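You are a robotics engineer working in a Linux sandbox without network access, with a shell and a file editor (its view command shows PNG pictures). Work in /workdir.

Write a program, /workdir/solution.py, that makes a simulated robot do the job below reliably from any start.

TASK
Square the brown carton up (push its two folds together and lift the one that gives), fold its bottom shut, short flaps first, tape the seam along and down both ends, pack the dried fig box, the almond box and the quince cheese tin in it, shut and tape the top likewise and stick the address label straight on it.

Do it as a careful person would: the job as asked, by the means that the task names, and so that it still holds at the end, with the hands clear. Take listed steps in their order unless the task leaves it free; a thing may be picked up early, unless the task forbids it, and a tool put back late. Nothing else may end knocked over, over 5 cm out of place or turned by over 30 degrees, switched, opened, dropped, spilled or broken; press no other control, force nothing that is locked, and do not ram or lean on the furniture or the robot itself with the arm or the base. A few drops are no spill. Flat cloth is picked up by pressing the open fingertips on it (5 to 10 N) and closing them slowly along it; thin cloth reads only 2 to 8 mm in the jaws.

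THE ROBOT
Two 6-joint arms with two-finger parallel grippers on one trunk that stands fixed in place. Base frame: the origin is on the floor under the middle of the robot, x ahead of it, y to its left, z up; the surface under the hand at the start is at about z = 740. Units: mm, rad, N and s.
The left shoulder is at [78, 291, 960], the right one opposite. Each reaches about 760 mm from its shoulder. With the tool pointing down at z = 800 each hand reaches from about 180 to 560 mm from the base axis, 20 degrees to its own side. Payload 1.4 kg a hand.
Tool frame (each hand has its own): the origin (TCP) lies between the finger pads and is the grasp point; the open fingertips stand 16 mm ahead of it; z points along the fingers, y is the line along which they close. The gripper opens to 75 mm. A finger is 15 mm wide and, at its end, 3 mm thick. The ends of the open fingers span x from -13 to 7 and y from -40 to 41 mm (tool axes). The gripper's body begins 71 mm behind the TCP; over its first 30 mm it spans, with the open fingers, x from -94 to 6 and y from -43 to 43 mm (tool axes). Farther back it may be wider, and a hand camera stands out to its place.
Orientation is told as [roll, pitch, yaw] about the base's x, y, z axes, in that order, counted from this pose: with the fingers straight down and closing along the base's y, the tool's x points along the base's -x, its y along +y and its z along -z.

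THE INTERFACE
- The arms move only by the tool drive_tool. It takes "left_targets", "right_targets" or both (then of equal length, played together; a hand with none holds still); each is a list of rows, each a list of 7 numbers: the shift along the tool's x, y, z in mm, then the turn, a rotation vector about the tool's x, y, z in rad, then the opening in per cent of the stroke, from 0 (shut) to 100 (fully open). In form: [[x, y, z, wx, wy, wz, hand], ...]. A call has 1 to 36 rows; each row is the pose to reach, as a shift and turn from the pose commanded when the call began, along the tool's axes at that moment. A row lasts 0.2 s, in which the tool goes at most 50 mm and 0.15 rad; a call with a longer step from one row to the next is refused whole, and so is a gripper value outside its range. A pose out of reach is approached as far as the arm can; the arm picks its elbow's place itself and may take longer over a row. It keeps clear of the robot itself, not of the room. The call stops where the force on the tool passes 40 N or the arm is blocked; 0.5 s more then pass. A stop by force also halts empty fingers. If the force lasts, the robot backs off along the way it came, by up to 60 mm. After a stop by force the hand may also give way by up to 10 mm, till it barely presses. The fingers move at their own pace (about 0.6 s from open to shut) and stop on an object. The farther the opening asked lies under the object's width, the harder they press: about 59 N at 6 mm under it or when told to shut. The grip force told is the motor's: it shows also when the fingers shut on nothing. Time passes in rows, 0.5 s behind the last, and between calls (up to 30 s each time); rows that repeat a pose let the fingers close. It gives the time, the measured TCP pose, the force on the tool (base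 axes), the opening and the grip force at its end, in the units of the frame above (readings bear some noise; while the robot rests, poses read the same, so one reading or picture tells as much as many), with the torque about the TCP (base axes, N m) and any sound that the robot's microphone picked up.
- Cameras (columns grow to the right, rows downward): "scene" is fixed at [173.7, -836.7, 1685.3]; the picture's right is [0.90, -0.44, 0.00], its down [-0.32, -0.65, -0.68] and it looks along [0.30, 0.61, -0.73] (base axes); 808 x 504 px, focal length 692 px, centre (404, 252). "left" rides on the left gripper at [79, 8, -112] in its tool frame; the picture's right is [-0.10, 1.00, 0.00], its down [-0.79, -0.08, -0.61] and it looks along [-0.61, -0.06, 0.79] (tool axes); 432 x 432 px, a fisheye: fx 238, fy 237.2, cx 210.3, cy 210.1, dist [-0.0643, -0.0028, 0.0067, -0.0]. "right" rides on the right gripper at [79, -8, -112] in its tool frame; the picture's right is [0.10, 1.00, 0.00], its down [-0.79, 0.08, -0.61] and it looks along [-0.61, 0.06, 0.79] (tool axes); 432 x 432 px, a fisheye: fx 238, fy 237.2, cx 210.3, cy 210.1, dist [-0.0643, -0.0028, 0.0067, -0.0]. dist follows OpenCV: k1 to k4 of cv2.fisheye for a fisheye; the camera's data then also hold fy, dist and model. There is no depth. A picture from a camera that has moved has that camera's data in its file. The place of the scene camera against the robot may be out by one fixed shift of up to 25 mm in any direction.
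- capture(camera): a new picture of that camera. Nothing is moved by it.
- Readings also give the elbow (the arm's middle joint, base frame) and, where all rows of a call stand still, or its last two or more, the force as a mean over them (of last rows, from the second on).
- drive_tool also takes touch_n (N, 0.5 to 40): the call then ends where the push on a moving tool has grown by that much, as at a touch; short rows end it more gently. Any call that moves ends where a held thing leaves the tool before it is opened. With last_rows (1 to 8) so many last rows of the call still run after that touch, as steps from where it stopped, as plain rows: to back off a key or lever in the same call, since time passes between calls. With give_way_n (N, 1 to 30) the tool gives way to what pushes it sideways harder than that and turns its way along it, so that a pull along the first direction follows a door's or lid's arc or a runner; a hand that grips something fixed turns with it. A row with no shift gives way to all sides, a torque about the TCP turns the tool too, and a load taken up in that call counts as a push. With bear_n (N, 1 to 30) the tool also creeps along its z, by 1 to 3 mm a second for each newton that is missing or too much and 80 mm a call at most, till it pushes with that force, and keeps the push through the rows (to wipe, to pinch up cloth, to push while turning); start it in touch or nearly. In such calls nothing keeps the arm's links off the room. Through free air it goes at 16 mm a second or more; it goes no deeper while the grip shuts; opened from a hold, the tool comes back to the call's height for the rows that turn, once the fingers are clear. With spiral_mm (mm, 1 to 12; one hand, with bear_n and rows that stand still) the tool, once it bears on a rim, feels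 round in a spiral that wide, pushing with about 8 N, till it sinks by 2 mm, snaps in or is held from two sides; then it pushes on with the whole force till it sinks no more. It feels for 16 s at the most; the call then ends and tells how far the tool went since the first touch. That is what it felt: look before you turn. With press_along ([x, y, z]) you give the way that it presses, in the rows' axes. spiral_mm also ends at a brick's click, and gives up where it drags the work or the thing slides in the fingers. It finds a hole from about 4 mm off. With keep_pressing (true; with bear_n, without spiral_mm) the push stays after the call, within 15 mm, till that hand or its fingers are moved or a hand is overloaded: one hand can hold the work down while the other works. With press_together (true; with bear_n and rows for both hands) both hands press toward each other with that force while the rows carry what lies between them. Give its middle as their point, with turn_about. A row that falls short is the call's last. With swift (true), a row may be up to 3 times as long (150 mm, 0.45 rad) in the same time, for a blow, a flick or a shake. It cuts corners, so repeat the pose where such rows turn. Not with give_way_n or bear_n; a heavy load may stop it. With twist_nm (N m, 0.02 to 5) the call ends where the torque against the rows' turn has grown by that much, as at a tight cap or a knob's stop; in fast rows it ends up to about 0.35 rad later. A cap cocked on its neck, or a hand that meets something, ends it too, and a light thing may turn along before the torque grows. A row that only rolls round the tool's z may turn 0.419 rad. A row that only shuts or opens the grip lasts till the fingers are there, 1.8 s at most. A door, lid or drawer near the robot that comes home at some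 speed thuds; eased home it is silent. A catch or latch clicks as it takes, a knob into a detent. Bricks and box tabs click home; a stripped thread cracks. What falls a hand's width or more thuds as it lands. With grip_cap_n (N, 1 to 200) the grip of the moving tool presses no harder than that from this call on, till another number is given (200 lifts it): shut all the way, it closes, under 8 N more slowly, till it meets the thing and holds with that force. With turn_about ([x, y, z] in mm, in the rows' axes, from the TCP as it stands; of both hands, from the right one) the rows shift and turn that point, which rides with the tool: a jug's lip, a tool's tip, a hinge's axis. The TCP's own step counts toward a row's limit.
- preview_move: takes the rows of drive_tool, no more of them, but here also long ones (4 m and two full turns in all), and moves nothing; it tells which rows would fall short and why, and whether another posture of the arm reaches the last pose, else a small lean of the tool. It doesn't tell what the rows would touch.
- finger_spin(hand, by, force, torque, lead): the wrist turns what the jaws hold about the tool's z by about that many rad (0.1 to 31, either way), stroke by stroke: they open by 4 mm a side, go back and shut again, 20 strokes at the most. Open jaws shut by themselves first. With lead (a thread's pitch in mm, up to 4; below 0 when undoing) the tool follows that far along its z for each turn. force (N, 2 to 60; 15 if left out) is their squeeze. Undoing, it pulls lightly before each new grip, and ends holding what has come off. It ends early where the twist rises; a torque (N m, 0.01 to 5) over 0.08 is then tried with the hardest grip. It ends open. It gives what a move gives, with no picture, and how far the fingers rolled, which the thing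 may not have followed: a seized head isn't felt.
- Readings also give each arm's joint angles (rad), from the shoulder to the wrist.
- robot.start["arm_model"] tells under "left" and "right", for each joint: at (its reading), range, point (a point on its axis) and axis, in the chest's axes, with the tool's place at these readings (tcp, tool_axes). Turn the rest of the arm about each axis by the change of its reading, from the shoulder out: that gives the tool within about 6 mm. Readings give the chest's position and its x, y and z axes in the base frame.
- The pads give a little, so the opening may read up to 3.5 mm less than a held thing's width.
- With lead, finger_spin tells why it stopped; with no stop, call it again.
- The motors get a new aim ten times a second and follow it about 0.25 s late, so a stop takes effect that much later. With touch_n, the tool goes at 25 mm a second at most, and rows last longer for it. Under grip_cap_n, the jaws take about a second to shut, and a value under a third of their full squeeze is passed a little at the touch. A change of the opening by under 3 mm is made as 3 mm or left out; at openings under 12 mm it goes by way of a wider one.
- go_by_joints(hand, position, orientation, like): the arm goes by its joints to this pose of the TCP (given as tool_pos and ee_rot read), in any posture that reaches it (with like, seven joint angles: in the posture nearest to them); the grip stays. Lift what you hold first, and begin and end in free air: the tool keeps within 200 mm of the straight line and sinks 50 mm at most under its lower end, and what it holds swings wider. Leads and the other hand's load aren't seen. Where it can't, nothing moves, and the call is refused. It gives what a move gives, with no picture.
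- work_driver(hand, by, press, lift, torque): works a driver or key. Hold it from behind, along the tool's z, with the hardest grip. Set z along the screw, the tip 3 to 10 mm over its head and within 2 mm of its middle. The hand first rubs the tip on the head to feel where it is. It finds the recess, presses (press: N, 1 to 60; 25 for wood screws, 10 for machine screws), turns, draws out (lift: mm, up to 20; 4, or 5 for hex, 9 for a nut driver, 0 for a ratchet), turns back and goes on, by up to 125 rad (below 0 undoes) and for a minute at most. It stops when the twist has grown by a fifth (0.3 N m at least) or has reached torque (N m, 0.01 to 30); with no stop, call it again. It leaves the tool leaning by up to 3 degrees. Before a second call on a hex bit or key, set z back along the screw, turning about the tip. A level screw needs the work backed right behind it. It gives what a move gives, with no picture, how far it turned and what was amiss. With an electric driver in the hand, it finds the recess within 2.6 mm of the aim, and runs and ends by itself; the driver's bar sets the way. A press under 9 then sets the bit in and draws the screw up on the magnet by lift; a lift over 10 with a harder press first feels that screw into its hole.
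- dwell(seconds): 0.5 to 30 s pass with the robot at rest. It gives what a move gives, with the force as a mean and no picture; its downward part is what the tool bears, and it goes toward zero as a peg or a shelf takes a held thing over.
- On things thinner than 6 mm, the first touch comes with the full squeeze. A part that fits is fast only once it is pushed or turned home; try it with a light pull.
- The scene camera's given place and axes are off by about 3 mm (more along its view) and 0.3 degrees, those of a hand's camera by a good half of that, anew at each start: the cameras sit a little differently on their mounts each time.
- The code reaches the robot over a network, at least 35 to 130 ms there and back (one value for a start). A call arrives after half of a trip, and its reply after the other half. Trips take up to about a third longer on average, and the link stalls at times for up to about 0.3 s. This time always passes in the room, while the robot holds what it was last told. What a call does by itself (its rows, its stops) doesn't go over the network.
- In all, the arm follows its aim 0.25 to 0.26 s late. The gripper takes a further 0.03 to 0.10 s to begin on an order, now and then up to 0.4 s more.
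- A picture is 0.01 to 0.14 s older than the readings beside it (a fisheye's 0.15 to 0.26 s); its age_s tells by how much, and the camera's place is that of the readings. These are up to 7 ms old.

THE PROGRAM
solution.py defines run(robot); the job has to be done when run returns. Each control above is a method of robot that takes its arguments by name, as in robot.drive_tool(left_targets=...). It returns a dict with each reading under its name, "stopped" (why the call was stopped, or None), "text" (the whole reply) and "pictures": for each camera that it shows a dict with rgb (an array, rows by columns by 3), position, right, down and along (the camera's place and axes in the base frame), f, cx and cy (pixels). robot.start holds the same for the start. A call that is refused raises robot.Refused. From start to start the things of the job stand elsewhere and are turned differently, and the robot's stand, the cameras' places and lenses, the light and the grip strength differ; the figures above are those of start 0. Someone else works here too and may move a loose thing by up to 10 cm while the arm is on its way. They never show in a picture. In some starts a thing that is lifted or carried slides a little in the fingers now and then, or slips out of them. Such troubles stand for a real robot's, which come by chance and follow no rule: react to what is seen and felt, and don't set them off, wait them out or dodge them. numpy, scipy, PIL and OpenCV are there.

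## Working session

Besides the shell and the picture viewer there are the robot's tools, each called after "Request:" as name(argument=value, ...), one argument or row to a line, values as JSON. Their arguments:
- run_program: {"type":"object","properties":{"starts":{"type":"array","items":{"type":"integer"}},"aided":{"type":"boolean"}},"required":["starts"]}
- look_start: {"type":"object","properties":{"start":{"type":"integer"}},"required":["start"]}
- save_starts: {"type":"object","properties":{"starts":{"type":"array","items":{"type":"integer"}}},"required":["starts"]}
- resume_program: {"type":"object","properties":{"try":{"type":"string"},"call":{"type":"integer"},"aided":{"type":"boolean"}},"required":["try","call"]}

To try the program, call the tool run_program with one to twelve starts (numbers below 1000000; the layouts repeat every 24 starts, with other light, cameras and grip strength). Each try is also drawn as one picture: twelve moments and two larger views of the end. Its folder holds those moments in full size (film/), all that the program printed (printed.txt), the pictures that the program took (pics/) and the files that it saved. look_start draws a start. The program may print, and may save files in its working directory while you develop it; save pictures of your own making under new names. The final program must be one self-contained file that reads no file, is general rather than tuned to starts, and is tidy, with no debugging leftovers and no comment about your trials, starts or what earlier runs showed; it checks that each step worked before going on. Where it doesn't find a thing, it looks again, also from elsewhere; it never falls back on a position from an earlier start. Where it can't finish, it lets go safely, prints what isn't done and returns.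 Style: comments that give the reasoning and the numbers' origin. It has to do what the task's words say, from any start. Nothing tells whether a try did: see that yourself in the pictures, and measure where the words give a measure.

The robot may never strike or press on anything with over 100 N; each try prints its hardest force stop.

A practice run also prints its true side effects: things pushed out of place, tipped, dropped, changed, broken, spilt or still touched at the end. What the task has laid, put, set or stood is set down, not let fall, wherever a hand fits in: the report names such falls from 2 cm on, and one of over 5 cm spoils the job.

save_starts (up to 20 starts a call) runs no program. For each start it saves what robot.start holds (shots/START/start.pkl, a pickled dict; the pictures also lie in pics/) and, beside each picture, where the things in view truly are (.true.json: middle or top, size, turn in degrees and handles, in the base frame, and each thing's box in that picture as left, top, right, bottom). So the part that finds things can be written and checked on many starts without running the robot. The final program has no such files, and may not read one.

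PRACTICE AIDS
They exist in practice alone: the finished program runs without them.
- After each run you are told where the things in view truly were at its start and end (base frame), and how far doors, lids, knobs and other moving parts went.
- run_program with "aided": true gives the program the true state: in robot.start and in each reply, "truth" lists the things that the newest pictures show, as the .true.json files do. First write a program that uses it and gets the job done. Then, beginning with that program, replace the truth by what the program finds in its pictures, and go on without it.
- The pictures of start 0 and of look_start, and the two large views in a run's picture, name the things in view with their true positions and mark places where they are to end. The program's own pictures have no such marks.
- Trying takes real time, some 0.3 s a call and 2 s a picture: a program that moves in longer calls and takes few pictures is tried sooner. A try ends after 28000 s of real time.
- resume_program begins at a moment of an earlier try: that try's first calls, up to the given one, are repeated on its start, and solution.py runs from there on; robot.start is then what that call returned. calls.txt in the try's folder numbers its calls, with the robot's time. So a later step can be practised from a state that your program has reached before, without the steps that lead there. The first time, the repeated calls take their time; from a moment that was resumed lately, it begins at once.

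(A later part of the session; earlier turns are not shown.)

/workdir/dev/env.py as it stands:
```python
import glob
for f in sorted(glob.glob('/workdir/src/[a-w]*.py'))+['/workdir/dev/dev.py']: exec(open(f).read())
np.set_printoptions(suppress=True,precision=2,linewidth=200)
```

```bash
cd /workdir && cat src/d_eye.py
```

```text
# ---------------------------------------------------------------- pictures

BINS = 12                     # directions that edges are sorted by


class Picture:
    """A hand camera's picture. p and R are the camera's true place and its axes (right, down, along)."""

    def __init__(self, data, arm, reading, balls):
        self.data, self.arm, self.hand, self.reading, self.known = data, arm, arm.hand, reading, {}
        self.p, self.R = p, R = self.place(arm.offset, arm.shift, arm.eye)
        light = cv2.GaussianBlur(data['rgb'].astype(np.float32), (0, 0), 0.8)
        red, green, blue = np.moveaxis(np.log(light + 6), -1, 0)
        self.tone = np.log(light.mean(2) + 12)
        self.redness, self.yellowness, self.bright = red - green, green - blue, light.max(2)
        # What the arms hide, and the corners beyond the lens's circle, are left out.
        hidden = np.zeros(self.tone.shape, np.uint8)
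        for centre, uv, radius in zip(balls[0] - p, self.project(balls[0]), balls[1]):
            if centre @ R[:, 2] > 0.35 * norm(centre) and norm(centre) > 1.5 * radius + 20:
                cv2.circle(hidden, tuple(uv.astype(int).tolist()), int(data['f'] * (1.3 * radius + 1.5) / norm(centre) + 1), 1, -1)
        v, u = np.indices(hidden.shape)
        self.free = ((cv2.morphologyEx(hidden, cv2.MORPH_CLOSE, np.ones((15, 15))) == 0)
                     & (np.hypot(u - data['cx'], v - data['cy']) < 232))
        self.free[:3] = self.free[-3:] = self.free[:, :3] = self.free[:, -3:] = False

    def place(self, offset, shift, eye):
        """The camera's pose if the joints, the arm's base and the camera's mount are out by this much."""
        p, R = fk(self.hand, self.reading + offset)
        return p + shift + R @ (self.arm.fixing[0] + eye[:3]), R @ rot(eye[3:]) @ self.arm.fixing[1]

    def bend(self, angle):
        return angle * np.polyval([*self.data['dist'][::-1], 1], angle * angle)

    def project(self, points):
        v, d = (points - self.p) @ self.R, self.data
        aside = np.maximum(np.hypot(v[..., 0], v[..., 1]), 1e-6)
        scale = self.bend(np.arctan2(aside, v[..., 2])) / aside
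        return v[..., :2] * scale[..., None] * (d['f'], d['fy']) + (d['cx'], d['cy'])

    def onto(self, uv, height):
        """Where the pixels' rays meet a level plane."""
        d, angles = self.data, np.linspace(0, 1.5, 300)
        xy = (uv - vec(d['cx'], d['cy'])) / (d['f'], d['fy'])
        aside = np.maximum(np.linalg.norm(xy, axis=-1, keepdims=True), 1e-9)
        angle = np.interp(aside, self.bend(angles), angles)
        rays = np.concatenate([xy / aside * np.sin(angle), np.cos(angle)], -1) @ self.R.T
        return self.p + rays * (height - self.p[2]) / np.minimum(rays[..., 2:], -0.05)

    def pixels(self, uv):
        return tuple(np.clip((uv[..., i] + 0.5).astype(int), 0, self.free.shape[1 - i] - 1) for i in (1, 0))

    def shows(self, points):
        return self.free[self.pixels(self.project(points))]

    def mask(self, colour):
        """The limits lie midway between the things' colours under many lights; the browns go by the table's own."""
        a, b = self.redness, self.yellowness
        red, yellow, bright = self.arm.wood
        gain = self.bright / bright
        return self.free & {
            'brown': lambda: (a > 0.05) & (a < 0.62) & (b > 0.17),
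            'wood': lambda: (a > 0.55 * red) & (b > 0.4 * yellow),
            'card': lambda: (a > 0.45 * red) & (a < red) & (b > 0.5 * yellow) & (b < 0.92 * yellow) & (gain > 1.35),
            'yellow': lambda: (a > 0.05) & (a < red + 0.04) & (b > 0.8 * yellow) & (gain > 1.85),
            'green': lambda: (a < -0.03) & (b > 0.3),
            'purple': lambda: (a > 0.15) & (b < -0.15),
            'red': lambda: (a > 0.62) & (b > -0.1) & (b < a - 0.2),
            'white': lambda: (a > -0.2) & (a < 0.55 * red) & (b > -0.2) & (b < 0.5 * yellow) & (gain > 1.15)}[colour]()

    def table_colour(self):
        """In a view of the table, the wood is the darker part of what is brown."""
        brown = self.mask('brown')
        low, high = np.percentile(self.bright[brown], (15, 45)) if brown.any() else (0, 0)
        wood = brown & (self.bright >= low) & (self.bright <= high)
        return [np.median(layer[wood]) for layer in (self.redness, self.yellowness, self.bright)] if wood.any() else self.arm.wood

    def blobs(self, colour):
        """Outlines of the patches of one colour, the largest first."""
        mask = cv2.morphologyEx(self.mask(colour).astype(np.uint8), cv2.MORPH_CLOSE, np.ones((3, 3)))
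        outlines = cv2.findContours(mask, cv2.RETR_EXTERNAL, cv2.CHAIN_APPROX_NONE)[0]
        return sorted((o for o in outlines if cv2.contourArea(o) > 60), key=cv2.contourArea, reverse=True)

    def edges(self, colour):
        """The edge points beside a colour, and for each direction and pixel the nearest of them."""
        if colour not in self.known:
            self.known[colour] = self.find_edges(colour)
        return self.known[colour]

    def find_edges(self, colour):
        layers = [self.tone] + [0.7 * cv2.GaussianBlur(c, (0, 0), 0.7) for c in (self.redness, 0.5 * self.yellowness)]
        slopes = np.array([[cv2.Sobel(c, cv2.CV_32F, i, 1 - i) / 8 for c in layers] for i in (1, 0)])
        du, dv = np.take_along_axis(slopes, np.hypot(*slopes).argmax(0)[None, None], 1)[:, 0]
        steep = np.hypot(du, dv)
        grain = max(float(np.median(steep[self.mask('brown') | (steep == steep.min())])), 0.005)
        ridge = cv2.Canny((du * 2e4).astype(np.int16), (dv * 2e4).astype(np.int16), 4e4 * grain, 7e4 * grain, L2gradient=True)
        if colour in ('brown', 'yellow'):
            beside = cv2.dilate(self.mask(colour).astype(np.uint8), np.ones((5, 5)))
        else:                 # only the patches' outlines count, not the print on them
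            beside = cv2.drawContours(np.zeros_like(ridge), self.blobs(colour), -1, 1, 4)
        v, u = np.nonzero((ridge > 0) & (beside > 0) & self.free)
        across = np.column_stack([du[v, u], dv[v, u]]) / steep[v, u, None]
        before, after = (ndimage.map_coordinates(steep, [v + s * across[:, 1], u + s * across[:, 0]], order=1) for s in (-1, 1))
        peak = np.clip((after - before) / np.maximum(4 * steep[v, u] - 2 * (before + after), 1e-6), -0.7, 0.7)
        spots = np.vstack([(-1e3, -1e3), np.column_stack([u, v]) + across * peak[:, None]])
        nearest = np.zeros((BINS,) + ridge.shape, np.int32)
        for k in range(BINS):
            members = np.nonzero(abs(wrap(np.arctan2(across[:, 1], across[:, 0]) - k * np.pi / BINS, np.pi)) < 0.33)[0]
            sheet = np.ones_like(ridge)
            sheet[v[members], u[members]] = 0
            labels = cv2.distanceTransformWithLabels(sheet, cv2.DIST_L2, 5, labelType=cv2.DIST_LABEL_PIXEL)[1]
            nearest[k] = np.r_[0, members + 1][labels]
        return spots, nearest

    def misses(self, colour, uv, normal):
        """From each pixel to the nearest edge of its direction: the way across the edge, and the squared distance."""
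        spots, nearest = self.edges(colour)
        bins = np.round(np.arctan2(normal[..., 1], normal[..., 0]) * BINS / np.pi).astype(int) % BINS
        way = spots[nearest[(bins, *self.pixels(uv))]] - uv
        across = way[..., 0] * normal[..., 0] + way[..., 1] * normal[..., 1]
        return across, 0.85 * across ** 2 + 0.15 * (way[..., 0] ** 2 + way[..., 1] ** 2)

    def trace(self, points, tangents):
        """Pixels of edge points, the edges' normals there, and weights that are less for foreshortened edges."""
        uv = self.project(points)
        step = self.project(points + 0.1 * tangents) - uv
        length = np.maximum(np.hypot(step[..., 0], step[..., 1]), 1e-9)
        return uv, step[..., ::-1] * (-1, 1) / length[..., None], np.minimum(length * 2, 1) * self.free[self.pixels(uv)]


def cast(origin, rays, boxes):
    """How far each ray goes till it meets a box, and that face's normal."""
    far, normal = np.full(len(rays), 1e4), np.zeros_like(rays)
    for box in boxes:
        o, d = (origin - box.centre) @ box.R, rays @ box.R + 1e-12
        enter = -o / d - box.half / abs(d)
        t = enter.max(1)
        hit = np.nonzero((t < (-o / d + box.half / abs(d)).min(1)) & (t > 0) & (t < far))[0]
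        far[hit], normal[hit] = t[hit], box.R.T[enter[hit].argmax(1)]
    return far, normal


def visible(picture, colour, points, tangents, solids):
    """Which edge points show: those on the outline, and on the carton also where faces meet or overlap."""
    seen = picture.shows(points)
    if not solids:
        return seen
    index = np.nonzero(seen)[0]
    sight = points[index] - picture.p
    aside = np.cross(sight, tangents[index])
    aside *= 0.5 / np.maximum(np.linalg.norm(aside, axis=1, keepdims=True), 1e-9)
    reach = np.linalg.norm(sight, axis=1)
    (a, face_a), (b, face_b) = (cast(picture.p, (sight + s * aside) / reach[:, None], solids) for s in (1, -1))
    edge = (abs((face_a * face_b).sum(1)) < 0.97) | (abs(a - b) > 5) if colour == 'brown' else abs(a - b) > 1e3
    seen[index] = edge & (abs(np.minimum(a, b) - reach) < 2) | (np.minimum(a, b) > 5e3)
    return seen


def box_shape(boxes):
    """A shape is its edge points, the steps between them, and the solids that hide some of them."""
    points, tangents = [], []
    for box in boxes:
        for axis in np.nonzero(box.half > 5)[0]:
            count = int(box.half[axis] / 3.5)
            ends = box.half * np.roll([(0, 1, 1), (0, 1, -1), (0, -1, 1), (0, -1, -1)], axis, 1) @ box.R.T
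            step = box.R[:, axis] * 2 * box.half[axis] / count
            points.append((box.centre + ends[:, None] + np.outer(np.arange(count) + (1 - count) / 2, step)).reshape(-1, 3))
            tangents.append(np.broadcast_to(step, (4 * count, 3)))
    return np.vstack(points), np.vstack(tangents), boxes


def sweep(picture, colour, shape, pivot, reach, turn, step, count=3):
    """The best few shifts on the table and turns about the pivot, of a grid that goes this far each way."""
    points, tangents, solids = shape
    seen = np.nonzero(visible(picture, colour, points, tangents, solids) | ~picture.shows(points) & (reach > 60))[0]
    seen = seen[::len(seen) // 90 + 1]
    points, tangents = points[seen] - pivot, tangents[seen]
    if len(seen) < 5:
        return [np.zeros(3)]
    line = np.arange(-(reach // step), reach // step + 1) * step
    shifts = np.array([(x, y, 0) for x in line for y in line])
    yaws = np.linspace(-turn, turn, 2 * int(turn * np.linalg.norm(points[:, :2], axis=1).mean() / step / 1.4) + 1)
    blur = 0.6 * step * picture.data['f'] / norm(pivot - picture.p)
    scores = []
    for yaw in yaws * (len(yaws) > 1):
        uv, normal, weight = picture.trace(pivot + points @ Rz(yaw).T + shifts[:, None], tangents @ Rz(yaw).T)
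        scores.append((weight * (np.exp(-picture.misses(colour, uv, normal)[1] / (2 * blur ** 2)) - 0.25)).sum(1))
    scores = np.reshape(scores, (len(yaws), len(line), len(line)))
    peaks = np.argwhere(scores == ndimage.maximum_filter(scores, 3))
    peaks = peaks[np.argsort(-scores[tuple(peaks.T)])[:count]]
    return [vec(line[i], line[j], yaws[k] * (len(yaws) > 1)) for k, i, j in peaks]


def refine(picture, colour, shape, x, spread, blur=4.0, tries=6):
    """Fits the numbers x of shape(x) to the picture's edges; spread is how far each may well be off.

    Returns them with their covariance, the length of edge that was matched, and its share of all that should show.
    """
    x, spread, rng = np.array(x, float), np.asarray(spread, float), np.random.default_rng(0)
    moved = np.zeros(len(x))
    for blurs, count in ((np.geomspace(blur, 0.9, 7), tries), ((1.2, 0.9, 0.7, 0.7), 1)):
        points, tangents, solids = shape(x + moved * spread)
        seen = visible(picture, colour, points, tangents, solids)
        uv, normal, weight = picture.trace(points[seen], tangents[seen])
        slope = np.stack([picture.project(shape(x + (moved + e) * spread)[0][seen]) - uv
                          for e in np.eye(len(x)) * 0.01], -1) * 100
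        pull = np.einsum('ni,nik->nk', normal, slope)
        # The boards' double edges can be mistaken for each other, so several nearby guesses are followed down.
        stiffness = np.maximum(np.sqrt((pull ** 2 * weight[:, None]).sum(0) / max(weight.sum(), 1)), 1e-9)
        steps = rng.normal(size=(count, len(x))) * np.minimum(0.6, blur / 2 / stiffness) * (np.arange(count) > 0)[:, None]
        for width in blurs:
            across, miss = picture.misses(colour, uv + np.einsum('nik,ck->cni', slope, steps), normal)
            match = weight * np.exp(-miss / (2 * width ** 2))
            trust = match / (8 * width ** 2)              # neighbouring points do not err independently
            normals = np.einsum('cn,nj,nk->cjk', trust, pull, pull, optimize=True) + np.eye(len(x))
            steps = steps + np.linalg.solve(normals, ((trust * across) @ pull - moved - steps)[..., None])[..., 0]
        best = np.argmax(match.sum(1) / 8 - ((moved + steps) ** 2).sum(1) / 2)
        moved = moved + steps[best]
    matched = float(weight @ (miss[best] < 1.5))
    return Fit(x + moved * spread, np.linalg.inv(normals[best]) * np.outer(spread, spread), matched,
               matched / max(weight.sum(), 1))


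class Fit:
    def __init__(self, x, covariance, matched, share):
        self.x, self.covariance, self.matched, self.share = x, covariance, matched, share
        self.score = matched * (1 - 0.3 / max(share, 1e-3))      # three edge points in ten match by chance
```

```bash
cd /workdir && cat src/e_find.py; grep -h in_carton runs/081*/log.txt | head -60
```

```text
# ---------------------------------------------------------------- finding things

GOODS = {'fig': vec(100, 52, 36), 'almond': vec(85, 50, 34), 'tin': vec(52, 52, 44)}
LABEL = vec(114, 76, 0.2)


def ring(radius, height, count=36):
    out = Rz(np.arange(count) * 2 * np.pi / count)
    return out[..., 0] * radius + Z * height, out[..., 1] * radius * 2 * np.pi / count, []


def lines(*corners):
    """The edge points of a run of straight lines."""
    legs = [(a, b, int(norm(b - a) / 7)) for a, b in zip(corners, corners[1:])]
    return (np.vstack([a + np.outer((np.arange(n) + 0.5) / n, b - a) for a, b, n in legs]),
            np.vstack([np.tile((b - a) / n, (n, 1)) for a, b, n in legs]), [])


def solid(centre, size):
    return box_shape([Box(centre, np.eye(3), size)])


def joined(*shapes):
    points, tangents, solids = zip(*shapes)
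    return np.vstack(points), np.vstack(tangents), sum(solids, [])


def placed(shape, p, R):
    return p + shape[0] @ R.T, shape[1] @ R.T, [Box(p + R @ b.centre, R @ b.R, 2 * b.half) for b in shape[2]]


class Kind:
    """A thing's colour and outline in its own frame, the height of that frame as it stands, and the room it takes."""

    def __init__(self, colour, shape, height, turn, room):
        self.colour, self.shape, self.height, self.turn, self.room = colour, shape, TABLE + height, turn, room


# Sizes as measured in the pictures. `turn` is how far each way a thing has to be turned to try all its poses. The
# label's x points from its free end into the feeder; the gun's frame lies in its hub, with x to its front and z up.
KINDS = {
    'fig': Kind('purple', solid(NOTHING, GOODS['fig']), 18, SQUARE, (NOTHING, GOODS['fig'])),
    'almond': Kind('green', solid(NOTHING, GOODS['almond']), 17, SQUARE, (NOTHING, GOODS['almond'])),
    'tin': Kind('yellow', ring(26, 22, 24), 22, 0, (NOTHING, GOODS['tin'])),
    'label': Kind('white', lines(*(LABEL * (x, y, 0) / 2 for x, y in ((1, 1), (1, -1), (-1, -1), (-1, 1), (1, 1)))),
                  75, SQUARE, (vec(14, 0, -36), (144, 120, 78))),
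    'gun': Kind('red', joined(ring(37.5, 25), solid(vec(-125, -27, 0), (127, 21, 24))), 29, np.pi,
                (vec(-36.5, -10.5, 0), (310, 130, 58))),
    'leaflet': Kind('white', lines(vec(45, 210, 90), vec(0, 210, 0), vec(0, -210, 0), vec(45, -210, 90)), 1, 0.7,
                    (vec(97, 0, 132), (194, 420, 266))),
}


class Thing(Box):
    """The room that a thing on the table takes up, with the place p and the yaw of its own frame."""

    def __init__(self, name, p, yaw):
        centre, size = KINDS[name].room
        super().__init__(p + Rz(yaw) @ centre, Rz(yaw), size)
        self.name, self.p, self.yaw = name, p, yaw

    def at(self, p, yaw):
        return Thing(self.name, p, yaw)


def fit_thing(picture, name, p, R, spread=(6, 6, 1.5, 0.005, 0.005, 0.12), blur=4.0):
    kind = KINDS[name]
    fit = refine(picture, kind.colour, lambda x: placed(kind.shape, p + x[:3], rot(x[3:]) @ R), np.zeros(6), spread, blur)
    fit.pose = p + fit.x[:3], rot(fit.x[3:]) @ R
    return fit


def guesses(picture, name):
    """Poses of a thing on the table that roughly explain the patches of its colour."""
    kind = KINDS[name]
    if name == 'leaflet':     # it runs into the wall's white, so all of the table's back is searched
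        starts = [(vec(750, 0, kind.height), 260, 20)]
    else:
        top = kind.height + kind.shape[0][:, 2].mean()
        patches = [picture.onto(outline[::3, 0], top) for outline in picture.blobs(kind.colour)[:8]]
        starts = [(vec(*patch.mean(0)[:2], kind.height), 15, 5) for patch in patches
                  if 30 < np.ptp(patch, axis=0).max() < 190 and norm(patch.mean(0)[:2]) < 1000][:4]
    return [(p + vec(*x[:2], 0), Rz(x[2])) for p, reach, step in starts
            for x in sweep(picture, kind.colour, placed(kind.shape, p, np.eye(3)), p, reach, kind.turn, step, 2)]


def locate(pictures, name, last=None):
    """The thing where the pictures agree best, or None. last is where it was seen before."""
    kind = KINDS[name]
    known = [(vec(*last.p[:2], kind.height), last.R)] if last else []
    fits = [fit_thing(picture, name, *pose, blur=5) for picture in pictures for pose in known + guesses(picture, name)]
    enough = len(kind.shape[0]) * (0.1 if kind.shape[2] else 0.3)       # a solid hides two thirds of its edges
    fits = [fit for fit in fits if fit.matched > enough and fit.share > (0.5 if last else 0.6)]
    if not fits:
        return None
    agree = lambda a: [b for b in fits if norm(a.pose[0] - b.pose[0]) < 15]
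    best = max(max(map(agree, fits), key=lambda group: sum(fit.score for fit in group)), key=lambda fit: fit.score)
    p, yaw = best.pose[0], heading(best.pose[1][:, 0])
    return Thing(name, p, yaw if name == 'gun' else wrap(yaw, np.pi))


def lying_flat(xy, yaw):
    """At yaw 0 the fold that gives is on the right, and the flaps of the end UP point to the robot."""
    return Carton(vec(*xy, TABLE + BOARD + SHORT / 2 * np.sin(FLAT)), Rz(yaw) @ Ry(-SQUARE), FLAT)


def fit_carton(picture, c, spread, blur=4.0):
    """spread: shift and turn, then the skew and the four upper flaps if they are to be fitted too."""
    def changed(x):
        x = np.r_[x, np.zeros(11 - len(x))]
        return Carton(c.p + x[:3], rot(x[3:6]) @ c.R, c.skew + x[6],
                      {**c.flaps, **{(UP, w): c.flaps[UP, w] + a for w, a in zip(WALLS, x[7:])}}, c.taped)

    fit = refine(picture, 'brown', lambda x: box_shape(changed(x).boxes()), np.zeros(len(spread)), spread, blur)
    fit.carton = changed(fit.x)
    return fit


def search_carton(picture, c, reach, turn, step, spread, count=3):
    """The best fit among the poses that a grid around c suggests."""
    grid = sweep(picture, 'brown', box_shape(c.boxes()), c.p, reach, turn, step, count)
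    blur = 0.6 * step * picture.data['f'] / norm(c.p - picture.p)
    return max((fit_carton(picture, c.but(p=c.p + vec(*x[:2], 0), R=Rz(x[2]) @ c.R), spread, max(blur, 3)) for x in grid),
               key=lambda fit: fit.score)


def swing(sightings, wall):
    """The angle of this upper flap that best fits the pictures, each of which comes with the carton as it shows it."""
    def score(picture, c, angle):
        points, tangents, flap = box_shape([c.bent(wall, angle).panels()[UP, wall]])
        seen = visible(picture, 'brown', points, tangents, c.boxes([(UP, wall)]) + flap)
        uv, normal, weight = picture.trace(points[seen], tangents[seen])
        return weight @ (np.exp(-picture.misses('brown', uv, normal)[1] / 8) - 0.35) - 2 * abs(angle - c.flaps[UP, wall])

    return max(np.arange(-15, 160, 3) * DEG, key=lambda angle: sum(score(*sighting, angle) for sighting in sightings))


def refit(picture, c):
    return fit_carton(picture, c, np.multiply(leeway(c, 0.06, 0.06), 0.6), 3)


def leeway(c, skew, flaps):
    """How far the carton may be off when it was last seen or set down. A shut or flat one keeps its shape."""
    rigid = min(c.flaps[UP, w] for w in WALLS) > 85 * DEG or c.skew < 2 * FLAT
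    return [6, 6, 2, 0.012, 0.012, 0.04] + ([] if rigid else [skew] + [flaps] * 4)


def best_fit(picture, shapes, give, reach, turn, step):
    """The best fit of these shapes. If that is poor, the carton may have been moved, and a grid around it is tried."""
    fit = max((fit_carton(picture, k, leeway(k, *give), 6) for k in shapes), key=lambda fit: fit.score)
    if fit.share < 0.72:
        wide = max((search_carton(picture, k, reach, turn, step, leeway(k, *give)) for k in shapes[:1] + shapes[2::3]),
                   key=lambda fit: fit.score)
        fit = wide if wide.score > 1.15 * max(fit.score, 0) + 5 else fit
    return fit


def carton_near(picture, c):
    """The carton in a close view, or None if it is not about where and as it was."""
    fit = best_fit(picture, [c.levelled()], (0.015, 0.03), 42, 0.15, 7)
    return fit if fit.matched > 50 and fit.share > 0.5 else None


def carton_in(picture, c, flaps=()):
    """The carton in a view of all of it, up to 11 cm from c, or None. The named flaps may stand at any angle."""
    c, shapes = c.levelled(), []
    if max(c.flaps.values()) < 60 * DEG:      # till a flap is folded in, nothing holds it square
        shapes = ([c.but(skew=skew * DEG) for skew in (72, 84, 96)] if c.R[2, 2] > 0.7 else
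                  [c.raised(skew * DEG) for skew in (2, 25, 45, 65, 85)])
    fit = best_fit(picture, [c] + shapes, (0.07, 0.06), 110, 0.6, 10)
    for wall in flaps:
        fit = refit(picture, fit.carton.bent(wall, swing([(picture, fit.carton)], wall)))
    return fit if fit.matched > 60 and fit.share > 0.52 else None


# ---------------------------------------------------------------- calibration

# How far the readings are out, as found on the flat carton: joints, the arm's base, the camera's mount. The last
# row is what no such constant explains, and differs from posture to posture.
ERRORS = np.r_[vec(0.8, 0.8, 0.8, 4, 1.8, 1.8) * DEG, [10] * 3, [1.5] * 3, [0.2 * DEG] * 3]
SCATTER = vec(0.1, 0.12, 0.12, 0.2, 0.15, 0.12) * DEG
ROUGH = vec(15, 15, 15, 0.07, 0.07, 0.07)


CELL = 10
CELLS = np.moveaxis(np.mgrid[100:900:CELL, -900:900:CELL, TABLE:TABLE + 1], 0, -1)[:, :, 0]


def plan_view(pictures, colour):
    """For each cell of the table: the pictures that show this colour there, less those that show another."""
    votes = np.zeros(CELLS.shape[:2], np.float32)
    for picture in pictures:
        pixels = picture.pixels(picture.project(CELLS))
        steep = np.linalg.norm(CELLS - picture.p, axis=-1) < 3 * (picture.p[2] - TABLE)
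        votes += (2.0 * picture.mask(colour)[pixels] - 1) * picture.free[pixels] * steep
    return votes


def flat_guess(pictures):
    """The flat carton's outline laid over the plan view where it covers most card."""
    votes, best = np.clip(plan_view(pictures, 'card'), -1, 1), []
    near = np.moveaxis(np.mgrid[-23:24, -23:24, 0:1], 0, -1)[:, :, 0] * CELL
    for yaw in np.arange(0, 180, 5) * DEG:
        inside = Box(NOTHING, Rz(yaw), (2 * RIM, LONG + SHORT, 1)).distance(near) < 0
        cover = cv2.filter2D(votes, -1, inside.astype(np.float32), borderType=cv2.BORDER_CONSTANT)
        best.append((cover.max(), yaw, CELLS.reshape(-1, 3)[cover.argmax()]))
    cover, yaw, p = max(best, key=lambda item: item[0])
    return lying_flat(p[:2], yaw) if cover > 200 else None


def table_top(pictures):
    """The robot stands square to the table, so its edges are where the rows and columns of wooden cells end."""
    wood = plan_view(pictures, 'wood') > 1
    x = CELLS[wood.sum(1) > 25, 0, 0]
    y = CELLS[0, wood[CELLS[:, 0, 0] < 600].sum(0) > 6, 1]
    return Box(((x.min() + 1000) / 2, (y.min() + y.max()) / 2, TABLE), np.eye(3), (1000 - x.min(), np.ptp(y), 2000))


def good(fits):
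    return [(picture, fit) for picture, fit in fits if fit.matched > 50 and fit.share > 0.5]


def calibrate(arms, sightings):
    """Finds both arms' reading errors from the flat carton's seeming poses. Returns it, and each picture's misfit."""
    whiten = []
    for picture, fit in sightings:
        _, _, points, turns = chain(picture.hand, picture.reading)
        moves = np.c_[np.cross(turns, fit.carton.p - points), turns].T * SCATTER
        whiten.append(np.linalg.inv(np.linalg.cholesky(
            fit.covariance + moves @ moves.T + np.diag([0.5] * 3 + [3e-6] * 3))))
    first = max(sightings, key=lambda sighting: sighting[1].score)[1].carton

    def unpack(x):
        errors = {h: np.split(e * ERRORS, (6, 9)) for h, e in zip(HANDS, x[:30].reshape(2, 15))}
        return errors, lying_flat(first.p[:2] + 30 * x[30:32], first.yaw + 0.1 * x[32])

    def misfit(x):
        errors, c = unpack(x)
        rows = []
        for (picture, fit), W in zip(sightings, whiten):
            p, R = picture.place(*errors[picture.hand])
            turn = picture.R @ R.T
            rows.append(W @ np.r_[picture.p + turn @ (c.p - p) - fit.carton.p, cv2.Rodrigues(turn @ c.R @ fit.carton.R.T)[0][:, 0]])
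        return np.array(rows)

    x, trust = np.zeros(33), np.ones((len(sightings), 1))
    for _ in range(3):        # a picture that was fitted wrongly loses its weight
        x = least_squares(lambda x: np.r_[(misfit(x) * trust).ravel(), x[:30]], x, max_nfev=4).x
        off = np.sqrt((misfit(x) ** 2).mean(1, keepdims=True))
        trust = 1 / (1 + (off / max(2 * np.median(off), 2)) ** 2)
    errors, c = unpack(x)
    for hand in HANDS:
        arms[hand].offset, arms[hand].shift, arms[hand].eye = errors[hand]
    return c, off[:, 0]


def calibrate_on_carton(arms, pictures):
    """Calibrates both arms on the flat carton and returns it, or None if a hand has not seen enough of it."""
    guess = {h: flat_guess([picture for picture in pictures if picture.hand == h]) for h in HANDS}
    if None in guess.values():
        return None
    # Only the slots between its flaps tell one end from the other, so all pictures decide that together.
    yaw = {h: guess['right'].yaw + wrap(guess[h].yaw - guess['right'].yaw, np.pi) for h in HANDS}
    twins = [[(picture, search_carton(picture, lying_flat(guess[picture.hand].p[:2], yaw[picture.hand] + turn),
                                      40, 0.1, 10, ROUGH, 2)) for picture in pictures] for turn in (0, np.pi)]
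    sightings = good(max(twins, key=lambda fits: sum(max(fit.score, 0) for _, fit in fits)))
    for spread in (ROUGH / 4, None):
        if min(sum(picture.hand == h for picture, _ in sightings) for h in HANDS) < 3:
            return None
        c, off = calibrate(arms, sightings)
        for picture in pictures:
            picture.p, picture.R = picture.place(picture.arm.offset, picture.arm.shift, picture.arm.eye)
        if spread is not None:
            sightings = good([(picture, fit_carton(picture, c, spread, 5)) for picture in pictures])
    return c if np.median(off) < 2 else None
in_carton fig 211
in_carton almond 40
in_carton tin 0
in_carton fig 219
in_carton almond 54
in_carton tin 0
in_carton fig 177
in_carton almond 161
in_carton tin 1
in_carton fig 213
in_carton almond 36
in_carton tin 0
in_carton fig 225
in_carton almond 52
in_carton tin 0
in_carton fig 208
in_carton almond 61
in_carton tin 0
in_carton fig 206
in_carton almond 81
in_carton tin 0
in_carton fig 223
in_carton almond 66
in_carton tin 0
in_carton fig 214
in_carton almond 73
in_carton tin 0
in_carton fig 187
in_carton almond 180
in_carton tin 0
```

```bash
cd /workdir && cat dev/vis.py dev/dev.py dev/z3.py dev/goods.py; ls runs/081_start30 runs/081_start30/pics | head -30; grep -n -B6 -A3 "in_carton tin" runs/081_start30/log.txt | cut -c1-200
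```

```text
exec(open('/workdir/dev/env.py').read())
import sys,time
from PIL import Image
cv2.setNumThreads(1)
def load(run):
    f=glob.glob(f'/workdir/runs/{run}*/log.pkl')[0] if 'start' not in run else f'/workdir/runs/{run}/log.pkl'
    d=pickle.load(open(f,'rb'))
    F=[x for x in sorted(glob.glob(f[:-8]+'/pics/*.png'),key=lambda x:int(x.split('/')[-1].split('_')[0])) if 'scene' not in x and '/000_' not in x]
    if len(F)!=len(d['pics']): print('pics',len(F),len(d['pics']))
    for p,x in zip(d['pics'][::-1],F[::-1]): p['file']=x
    d['at']={p['n']:p for p in d['pics']}
    return d
def rgb(p):
    if 'rgb' in p: return p['rgb']
    return np.array(Image.open(p['file']).convert('RGB'))
def picture(p,arms=None):
    h=p['cam']; a=arms[h] if arms else Arm(h)
    if 'rgb' not in p:
        a.__dict__.update(p['arm']); pic=Picture(dict(p['data'],rgb=rgb(p)),a,p['reading'],(np.zeros((1,3)),np.zeros(1))); pic.free=np.unpackbits(p['free']).reshape(432,432)>0; return pic
    B=[]
    for k in HANDS:
        c,r=arm_balls(k,p['q'][k],p['gap'][k]); B.append((c+p['at'][k][0]-fk(k,p['q'][k])[0],r))
    a.shift=p['at'][h][0]-fk(h,p['q'][h])[0]; P,R=p['at'][h]; a.fixing=(p['position']-P)@R,R.T@camera_axes(p)
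    return Picture(p,a,p['q'][h],(np.vstack([b[0] for b in B]),np.concatenate([b[1] for b in B])))
def alltruth(d):
    T={}
    for p in ([d['start']] if 'start' in d else [])+d['pics'][:14]: T.update(things(p['truth']))
    return T
def draw(pic,shapes,colour='brown',k=2,text='',edges=False):
    im=cv2.resize(pic.data['rgb'],None,fx=k,fy=k,interpolation=cv2.INTER_CUBIC)
    f=cv2.resize(pic.free.astype(np.uint8),None,fx=k,fy=k,interpolation=0); im[(f==0),2]=np.clip(im[(f==0),2].astype(int)+50,0,255)
    px=lambda u:(int((u[0]+.5)*k),int((u[1]+.5)*k))
    if edges:
        for u in pic.edges(colour)[0][1:]: im[min(px(u)[1],432*k-1),min(px(u)[0],432*k-1)]=(0,255,255)
    for s in shapes:
        col=colour
        if isinstance(s[0],str): col,s=s
        P,T,S=s; v=visible(pic,col,P,T,S); uv,n,w=pic.trace(P[v],T[v]); m=pic.misses(col,uv,n)[1]
        for u,mm in zip(uv,m): cv2.circle(im,px(u),1,(0,255,0) if mm<1.5 else (255,0,0),-1)
    cv2.putText(im,text,(4,18),0,.6,(255,255,0),2); return im
def sheet(ims,cols):
    rows=[np.hstack(ims[i:i+cols]) for i in range(0,len(ims),cols)]; W=max(r.shape[1] for r in rows)
    Image.fromarray(np.vstack([np.pad(r,((0,0),(0,W-r.shape[1]),(0,0))) for r in rows])).save('/workdir/v/s.png')

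def clear_of(balls, boxes): return min([float((b.distance(balls[0]) - balls[1]).min()) for b in boxes], default=1e3)


# ================= dev only
import pickle, contextlib, time as _time
CAL6={'left': {'off': [0.003, 0.01336, -0.00106, 0.05125, 0.0129, -0.01617], 'base': [13.87, 1.57, 0.2], 'eye': [-0.78425, 0.1867, -1.87198, -0.00441, -0.00619, 0.00025]}, 'right': {'off': [0.01306, 0.00241, -0.00057, -0.0752, 0.02708, 0.02859], 'base': [-16.36, -1.68, 5.19], 'eye': [-0.72112, 0.49226, 0.93442, -0.00329, -0.0062, 0.00042]}}
KNOWN={'arm_model','stopped','text','time','chest position','chest axes','pictures','truth','taken','stops so far'}
LOG=dict(log=[],pics=[],marks=[])
def things(t):
    if isinstance(t,dict): t=t.get('things',t)
    return {x['name']:x for x in t or []}
OCREASE={'front':55.5,'back':55.5,'left':52.,'right':52.}; OWALLS=('front','left','back','right'); OEND={'bottom':-1,'top':1}
class OldCarton:
    """Frame: x from the bottom to the top, y along the front wall toward the left wall, z from front to back.

    The origin is where the middle will be once it is square, fixed to the front wall.
    """

    def __init__(self, p, R, skew=np.pi / 2, flaps=None):
        self.p, self.R, self.skew = p, R, skew
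        self.flaps = dict(flaps or {(e, w): 0.0 for e in OEND for w in OWALLS})

    def copy(self, **change):
        twin = OldCarton(self.p, self.R, self.skew, self.flaps)
        twin.__dict__.update(change)
        return twin

    def place(self, x, y, z):
        return self.p + self.R @ vec(x, y, z)

    def wall(self, name):
        """Middle, direction along it, outward normal and length of a wall, in the base frame."""
        rise = vec(0, -np.cos(self.skew), np.sin(self.skew))
        a, b = vec(0, LONG / 2, -SHORT / 2), vec(0, -LONG / 2, -SHORT / 2)
        start, end = {'front': (b, a), 'left': (a, a + rise * SHORT), 'back': (a + rise * SHORT, b + rise * SHORT),
                      'right': (b + rise * SHORT, b)}[name]
        along = unit(end - start)
        out = np.cross(along, X)
        return self.p + self.R @ ((start + end + out * BOARD) / 2), self.R @ along, self.R @ out, norm(end - start)

    def hinge(self, end, name):
        """Middle of a flap's crease, the flap's direction when open, and the wall's outward normal."""
        middle, _, out, _ = self.wall(name)
        up = self.R[:, 0] * OEND[end]
        return middle + up * OCREASE[name], up, out

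    def on_flap(self, end, name, angle, radius, lift=0.0):
        """A point at this radius from the crease, `lift` off the flap's outer face, with the flap at this angle."""
        crease, up, out = self.hinge(end, name)
        c, s = np.cos(angle), np.sin(angle)
        return crease + (up * c - out * s) * radius + (out * c + up * s) * (lift + BOARD / 2)

    def panels(self):
        """The twelve boards as boxes: first axis away from the carton's middle, second along the wall."""
        boxes = {}
        for name in OWALLS:
            middle, along, out, length = self.wall(name)
            boxes[name] = Box(middle, np.column_stack([self.R[:, 0], along, out]), (2 * OCREASE[name], length, BOARD))
            for end in OEND:
                crease, up, _ = self.hinge(end, name)
                c, s = np.cos(self.flaps[end, name]), np.sin(self.flaps[end, name])
                R = np.column_stack([up * c - out * s, along, out * c + up * s])
                boxes[end, name] = Box(crease + R[:, 0] * FLAP / 2, R, (FLAP, length - 6, BOARD))
        return boxes

    def boxes(self):
        return list(self.panels().values())

def old_carton(T):
    c=OldCarton(np.zeros(3),np.eye(3)); c.known=set()
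    for w in ('right','left','back'):
        t=T.get(f'brown carton {w} wall')
        if t: c.skew=(180-t['now'] if w=='back' else t['now'])*DEG
    A=[];B=[]
    for e in OEND:
        for w in OWALLS:
            t=T.get(f'brown carton {w} {e} flap')
            if t:
                c.known.add((e,w)); c.flaps[e,w]=t['now']*DEG; A+=[c.hinge(e,w)[0],c.panels()[e,w].centre]; B+=[t['pivot'],t['centre']]
    for w in OWALLS[1:]:
        t=T.get(f'brown carton {w} wall')
        if t: A.append(c.wall(w)[0]); B.append(t['centre'])
    if len(A)<4: return None
    A=np.array(A);B=np.array(B,float); r,_=Rotation.align_vectors(B-B.mean(0),A-A.mean(0)); c.R=r.as_matrix(); c.p=B.mean(0)-c.R@A.mean(0)
    return c
def true_carton(T,like=None):
    "new-frame carton; labelled as near to `like` as can be"
    o=old_carton(T or {})
    if o is None: return None
    L=like.R if like else (np.eye(3) if abs(o.R[2,0])>.7 else Ry(-np.pi/2))
    Rs=[np.column_stack([np.cross(o.R[:,1]*sy,o.R[:,0]*sz),o.R[:,1]*sy,o.R[:,0]*sz]) for sy in(1,-1) for sz in(1,-1)]
    R=max(Rs,key=lambda R:np.trace(L.T@R)); f,b=o.wall('front')[0],o.wall('back')[0]; d=R.T@(b-f); d*=np.sign(d[0])
    c=Carton((f+b)/2,R,np.arctan2(d[0]-BOARD,-d[1]),like.flaps if like else None); c.known=set()
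    for w in WALLS:
        ow=min(OWALLS,key=lambda k:norm(o.wall(k)[0]-c.wall(w)[0]))
        for e in (UP,LOW):
            oe='top' if (o.R[:,0]@R[:,2])*e>0 else 'bottom'
            if (oe,ow) in o.known: c.flaps[e,w]=o.flaps[oe,ow]; c.known.add((e,w))
    known=c.known; del c.known; true_carton.known=known
    return c
def tell(c,known=None,low=True):
    if c is None: return '-'
    f=lambda e:' '.join(f"{w[0]}{c.flaps[e,w]/DEG:.0f}" if known is None or (e,w) in known else w[0]+'?' for w in WALLS)
    tilt=np.arccos(np.clip(c.R[2,2],-1,1))/DEG
    return f"c={np.round(c.p).astype(int)} yaw {c.yaw/DEG:.1f} skew {c.skew/DEG:.0f}"+(f" tilt {tilt:.0f}" if tilt>1.5 else '')+f" UP {f(UP)}"+(f" LOW {f(LOW)}" if low else '')
def brief(t,like=None):
    c=true_carton(things(t),like); return tell(c,true_carton.known if c else None)
NAMES={'fig':'dried fig box','almond':'almond box','tin':'quince cheese tin','label':'address label','gun':'red tape gun','leaflet':'leaflet'}
def gun_truth(T):
    t=T['red tape gun']; R=Rz(t['yaw']*DEG); return vec(*t['centre'])+R@vec(36.5,10.5,0),R
def truepose(T,n):
    t=T.get(NAMES[n])
    if not t: return None
    if n=='gun': p,R=gun_truth(T); return p,heading(R[:,0])
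    a=t['yaw']*DEG+(SQUARE if n in('label','leaflet') else 0); p=vec(*t['centre'])
    if n=='leaflet': p=p-level(a)*96.5; p[2]=741
    return p,a
class Spy:
    """wraps the robot: logs every call"""
    def __init__(s,robot): s.robot=robot; s.start=robot.start; s.Refused=robot.Refused; s.n=0; s.truth={}; s.t=0
    def __getattr__(s,name):
        def call(**kw):
            r=getattr(s.robot,name)(**kw); s.n+=1; s.t=r.get('time',s.t)
            LOG['log'].append(dict(name=name,n=s.n,r={k:v for k,v in r.items() if k not in('pictures','truth','text')},kw={k:v for k,v in kw.items() if 'targets' not in k}))
            for k in r:
                if (k not in KNOWN and not k.startswith(('left','right','stopped'))) or 'short' in k or 'out of reach' in k:
                    if r[k] not in('rip','rip, rip'): print(f'   >> #{s.n} t={s.t:.0f}',k,':',str(r[k])[:160])
            if r.get('stopped'): print(f'   STOP #{s.n}',r['stopped'][:110])
            if name=='capture': s.truth=things(r.get('truth'))
            return r
        return call
G=dict(gauge=np.zeros(3),depth=0,rig=None,quiet=False)
def show(g,h,tag=''):
    p,R=g.at(h); a=g.arm[h]; c,Q=a.aim; s=a.spot
    print(f"   {tag:8s} {h[0]} spot {np.round(p+R@s)} err {np.round(p+R@s-c-Q@s,1)} {np.round(rotvec(R@Q.T)/DEG,1)} w {g.opening(h)}")
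def keep(g,name,more=None):
    st=pickle.dumps(dict(arm={h:g.arm[h].__dict__ for h in HANDS},c=g.carton and g.carton.__dict__,table=g.table.__dict__,
        things={k:(b.p,b.yaw) if isinstance(b,Thing) else b.__dict__ for k,b in g.things.items()},more=more,gauge=G['gauge'],extra={k:getattr(g,k) for k in getattr(g,'KEEP',())}))
    LOG['marks'].append((name,g.robot.n,st)); print(f'== mark {name} call {g.robot.n} t={g.reply["time"]:.0f} cpu {_time.process_time():.0f}')
def _box(d): return Box(d['centre'],d['R'],d['half']*2)
def restore(robot,st):
    if not st: G['rig']=Rig(robot); return G['rig']
    g=Rig.__new__(Rig); g.touched=set(); g.homes={}; g.robot,g.reply,g.rng,g.arm=robot,robot.start,np.random.default_rng(0),{h:Arm(h) for h in HANDS}
    for h in HANDS: g.arm[h].__dict__.update(st['arm'][h])
    g.carton=Carton(**st['c']); g.table=_box(st['table']); g.more=st['more']; G['gauge']=st['gauge']; g.__dict__.update(st['extra'])
    g.things={k:_box(v) if isinstance(v,dict) else Thing(k,*v) for k,v in st['things'].items()}; G['rig']=g
    return g
def _fmt(a):
    if isinstance(a,Thing): return f'{a.name}@{np.round(a.p[:2]).astype(int)}{a.yaw/DEG:.0f}'
    if isinstance(a,Carton): return f'carton@{np.round(a.p[:2]).astype(int)}'
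    if isinstance(a,(list,tuple)): return '('+' '.join(map(_fmt,a))+')' if len(a)<7 else '..'
    if isinstance(a,np.ndarray): return str(np.round(a).astype(int)) if a.ndim==1 else 'R'
    if isinstance(a,float): return f'{a/DEG:.0f}d' if abs(a)<3.3 else f'{a:.0f}'
    return str(a) if isinstance(a,(str,int,np.integer)) else '.'
def hooks():
    N=globals()
    def patch(name,make): N[name]=make(N[name])
    def traced(f):
        @wraps(f)
        def w(g,*a,**k):
            print(f"{'  '*G['depth']}{f.__name__} {' '.join(map(_fmt,a))} t={g.robot.t:.0f} #{g.robot.n}"); G['depth']+=1
            try: return f(g,*a,**k)
            finally: G['depth']-=1
        return w
    for n in TRACED:
        if n in N: patch(n,traced)
    def _snap(f):
        def w(g,h,*a):
            p=f(g,h,*a); A=g.arm[h]
            LOG['pics'].append(dict(n=g.robot.n,cam=h,data={k:v for k,v in p.data.items() if k!='rgb'},arm=pickle.loads(pickle.dumps(A.__dict__)),reading=p.reading,free=np.packbits(p.free),
                truth=list(g.robot.truth.values()),prior=g.carton and dict(g.carton.__dict__),at={k:g.at(k) for k in HANDS},things={k:(b.p,b.yaw) for k,b in g.things.items() if isinstance(b,Thing)})); return p
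        return w
    def _in(f):
        def w(p,c,*a):
            fit=f(p,c,*a); g=G['rig']; t=true_carton(g.robot.truth,fit.carton if fit else c); kn=true_carton.known if t else None
            txt=f'     [#{g.robot.n} {p.hand[0]}] '+(f'{tell(fit.carton,None,False)} m{fit.matched:.0f} s{fit.share:.2f}' if fit else 'NO FIT')
            if t and fit:
                k=fit.carton; txt+=f" | err {np.round(k.p-t.p-G['gauge']).astype(int)} {np.round(rotvec(k.R@t.R.T)/DEG,1)} sk{(k.skew-t.skew)/DEG:.0f} "+' '.join(f'{(k.flaps[UP,w]-t.flaps[UP,w])/DEG:.0f}' if (UP,w) in kn else '?' for w in WALLS)
            elif t: txt+=' | true '+tell(t,kn)
            print(txt); return fit
        return w
    def _look(f):
        def w(g,h):
            T=set(g.touched)-{"lid"}; k=f(g,h); t=true_carton(g.robot.truth,k)
            if T and t: print('      =>',' '.join(f"{x} {k.flaps[UP,x]/DEG:.0f} (true {t.flaps[UP,x]/DEG:.0f})" for x in T))
            return k
        return w
    def _label(f):
        def w(p,P,R,*a):
            r=f(p,P,R,*a); g=G['rig']; t=g.robot.truth.get('address label'); tc=true_carton(g.robot.truth,g.carton)
            print(f'     [#{g.robot.n}] label',r and (np.round(r[0]-P,1),round((r[1]-heading(R[:,0]))/DEG,1)),'true',t and tc and (np.round(seam(tc)[1]@(vec(*t['centre'])-seam(tc)[0]),1),round(wrap((t['yaw']+90)*DEG-label_place(tc)[1],np.pi)/DEG,1))); return r
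        return w
    if not DRY: patch('label_in',_label)
    def _locate(f):
        def w(P,n,*a):
            r=f(P,n,*a); g=G['rig']; t=truepose(g.robot.truth,n)
            if len(P)==1 or not r: print(f'     [#{g.robot.n}]',_fmt(r) if r else n+' NONE',*(['err',np.round(r.p-t[0]-G['gauge'],1),round(wrap(r.yaw-t[1],np.pi)/DEG*(n!='tin'),1)] if r and t else []))
            return r
        return w
    def _survey(f):
        @wraps(f)
        def w(g):
            f(g); T={}
            for p in LOG['pics']: T.update(things(p['truth']))
            t=true_carton(T,g.carton)
            if t: G['gauge']=(g.carton.p-t.p)*vec(1,1,0)
            print('   gauge',np.round(G['gauge']),'carton',_fmt(g.carton),round(g.carton.yaw/DEG),'table x>%.0f y %.0f..%.0f'%(g.table.centre[0]-g.table.half[0],g.table.centre[1]-g.table.half[1],g.table.centre[1]+g.table.half[1]),' '.join(map(_fmt,g.things.values())))
        return w
    def _choose(f):
        def w(g,h,*a,**k):
            r=f(g,h,*a,**k)
            if r[0]<.95 or not G['quiet']: print(f"{'  '*G['depth']} choose {h[0]} {r[0]:.2f} {_fmt(r[1])}")
            return r
        return w
    def _recover(f):
        def w(g):
            import sys; print('  !!RETRY',str(sys.exc_info()[1])[:120]); f(g)
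        return w
    if not DRY: patch('snap',_snap); patch('carton_in',_in); patch('carton_near',_in); patch('locate',_locate); patch('look',_look); patch('survey',_survey)
    def _go(f):
        def w(g,*a,**k):
            import sys
            f(g,*a,**k); fr=sys._getframe(1)
            while fr.f_code.co_name in('move','shift','roll','grip_flap','leave_flap','w'): fr=fr.f_back
            if fr.f_code.co_name in PEEK and not DRY:
                g.robot.capture(camera='scene'); t=true_carton(g.robot.truth,g.carton); s=''
                for h in HANDS:
                    if k.get(h) is not None:
                        s+=f' {h[0]} miss {np.round(g.miss(h),1)} {np.round(rotvec(g.at(h)[1]@g.arm[h].aim[1].T)/DEG).astype(int)} w{g.opening(h):.0f}'
                        if t: s+=f" rel {np.round(Rz(-t.yaw)@(g.point(h,g.arm[h].spot)-G['gauge']-t.p),1)}"
                print(f'      .{fr.f_lineno} #{g.robot.n}',tell(t,true_carton.known if t else None,False),'|'+s)
        return w
    Rig.go=_go(Rig.go)
    def _play(f):
        def w(g,rows):
            import sys
            f(g,rows); fr=sys._getframe(1); who=[]
            while fr and len(who)<5: who.append(fr.f_code.co_name); fr=fr.f_back
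            for h in rows:
                a=g.arm[h]; LOG.setdefault('plays',[]).append(dict(n=g.robot.n,h=h,who=who,sent=ik(h,*a.sent)[0],read=ik(h,*g.read(h))[0],sense=a.sense.copy(),trim=a.trim.copy(),push=a.push.copy(),load=a.load,miss=g.miss(h),width=a.width))
        return w
    Rig.play=_play(Rig.play)
    patch('recover',_recover); Rig.choose=_choose(Rig.choose)
TRACED='tear_off pull_out survey park_gun set_aside take put drag taped square stand_up shift_open crease overbend bend_long hold_shut hold_beside tape lay_tape tumble pack lay_label press_label return_gun search'.split()
DRY=False
REAL=run
def run(robot):
    np.set_printoptions(suppress=True,precision=2,linewidth=200); cv2.setNumThreads(1)
    spy=Spy(robot); spy.n=N0; hooks()
    with open('log.txt','w') as f, contextlib.redirect_stdout(f):
        try: exp(restore(spy,pickle.loads(ST) if ST else None))
        except Exception:
            import traceback; print(''.join(traceback.format_exc().splitlines(True)[-7:]))
        finally: print(f'END t={spy.t:.0f} calls {spy.n} cpu {_time.process_time():.0f}'); pickle.dump(LOG,open('log.pkl','wb'))
NAMES_=['survey','open','bfold','btape','over','fig','almond','packed','tfold','ttape','label']
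def stages(g,last):
    more=getattr(g,'more',None) or dict(stage='survey' if g.carton else None)
    if more.get('homes'): g.homes={k:Thing(k,*v) for k,v in more['homes'].items()}
    todo=list(zip(NAMES_,STEPS))+[('done',('',return_gun))]; names=[n for n,_ in todo]
    for n,(_,f,*a) in todo[names.index(more['stage'])+1 if more['stage'] else 0:names.index(last)+1]:
        globals()[f.__name__ if f.__name__!='w' else ''](g,*a); keep(g,n,dict(stage=n,homes={k:(t.p,t.yaw) for k,t in g.homes.items()}))
    if last=='done': clear_hands(g)
def real(g):
    N=globals(); at=N['attempt']; K=N['Rig']; cnt=iter(NAMES_+['done','x','y','z'])
    def w(g,f,*a):
        r=at(g,N[f.__name__],*a)
        if r: keep(g,n:=next(cnt),dict(stage=n,homes={k:(t.p,t.yaw) for k,t in g.homes.items()}))
        return r
    N['attempt']=w; K.__new__=lambda *a:g; K.__init__=lambda *a:None; REAL(g.robot)
exec(open('/workdir/dev/vis.py').read())
for f in sorted(glob.glob(f'/workdir/runs/{sys.argv[1]}*/log.pkl')):
    d=pickle.load(open(f,'rb')); M={m[0]:m[1] for m in d['marks']}
    if 'packed' not in M: continue
    out={}
    for p in d['pics']:
        if M['over']<p['n']<=M['packed']+25:
            T=things(p['truth']); c=true_carton(T,Carton(**p['prior']))
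            if not c: continue
            for n in GOODS:
                t=T.get(NAMES[n])
                if t and norm((vec(*t['centre'])-c.p)[:2])<90 and t['centre'][2]<800: out[n]=f"{n} {np.round((vec(*t['centre'])-c.p)@c.R).astype(int)} y{wrap(t['yaw']*DEG-c.yaw-SQUARE,np.pi)/DEG:.0f} t{t.get('tilt')}"
    print(f.split('/')[-2],*out.values(),sep=' | ')
runs/081_start30:
calls.txt
film
film.png
log.pkl
log.txt
pics
printed.txt
solution.py

runs/081_start30/pics:
000_left.json
000_left.png
000_right.json
000_right.png
000_scene.json
000_scene.png
005_right.json
005_right.png
009_right.json
009_right.png
012_right.json
012_right.png
017_right.json
017_right.png
021_right.json
021_right.png
025_right.json
025_right.png
030_right.json
194-     choose r 1.00 (tin@[ 365 -460]212)
195-   choose r 1.00 (tin@[ 365 -460]212)
196-  take right tin ([-4  0 22] R) t=1087 #472
197-     [#476] tin@[ 364 -456]32 err [ 3.7 -0.3 -0.3] -0.0
198-     [#484 r] c=[ 470 -112  797] yaw 5.1 skew 92 UP n2 l-1 f1 r-3 m110 s0.85 | err [ 6 -2 -1] [ 0.  -0.1  0.4] sk-0 1 -1 0 -3
199-   choose r 0.94 (-15d -30d 0d 1)
200:in_carton tin 1
201-   choose r 1.00 (0d 0d 0d 1)
202-     [#499 r] c=[ 470 -109  796] yaw 4.8 skew 93 UP n1 l-1 f-0 r-2 m234 s0.78 | err [ 8  1 -1] [ 0.3  0.1 -0.3] sk0 1 -1 -1 -2
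203-== mark packed call 499 t=1140 cpu 58
```

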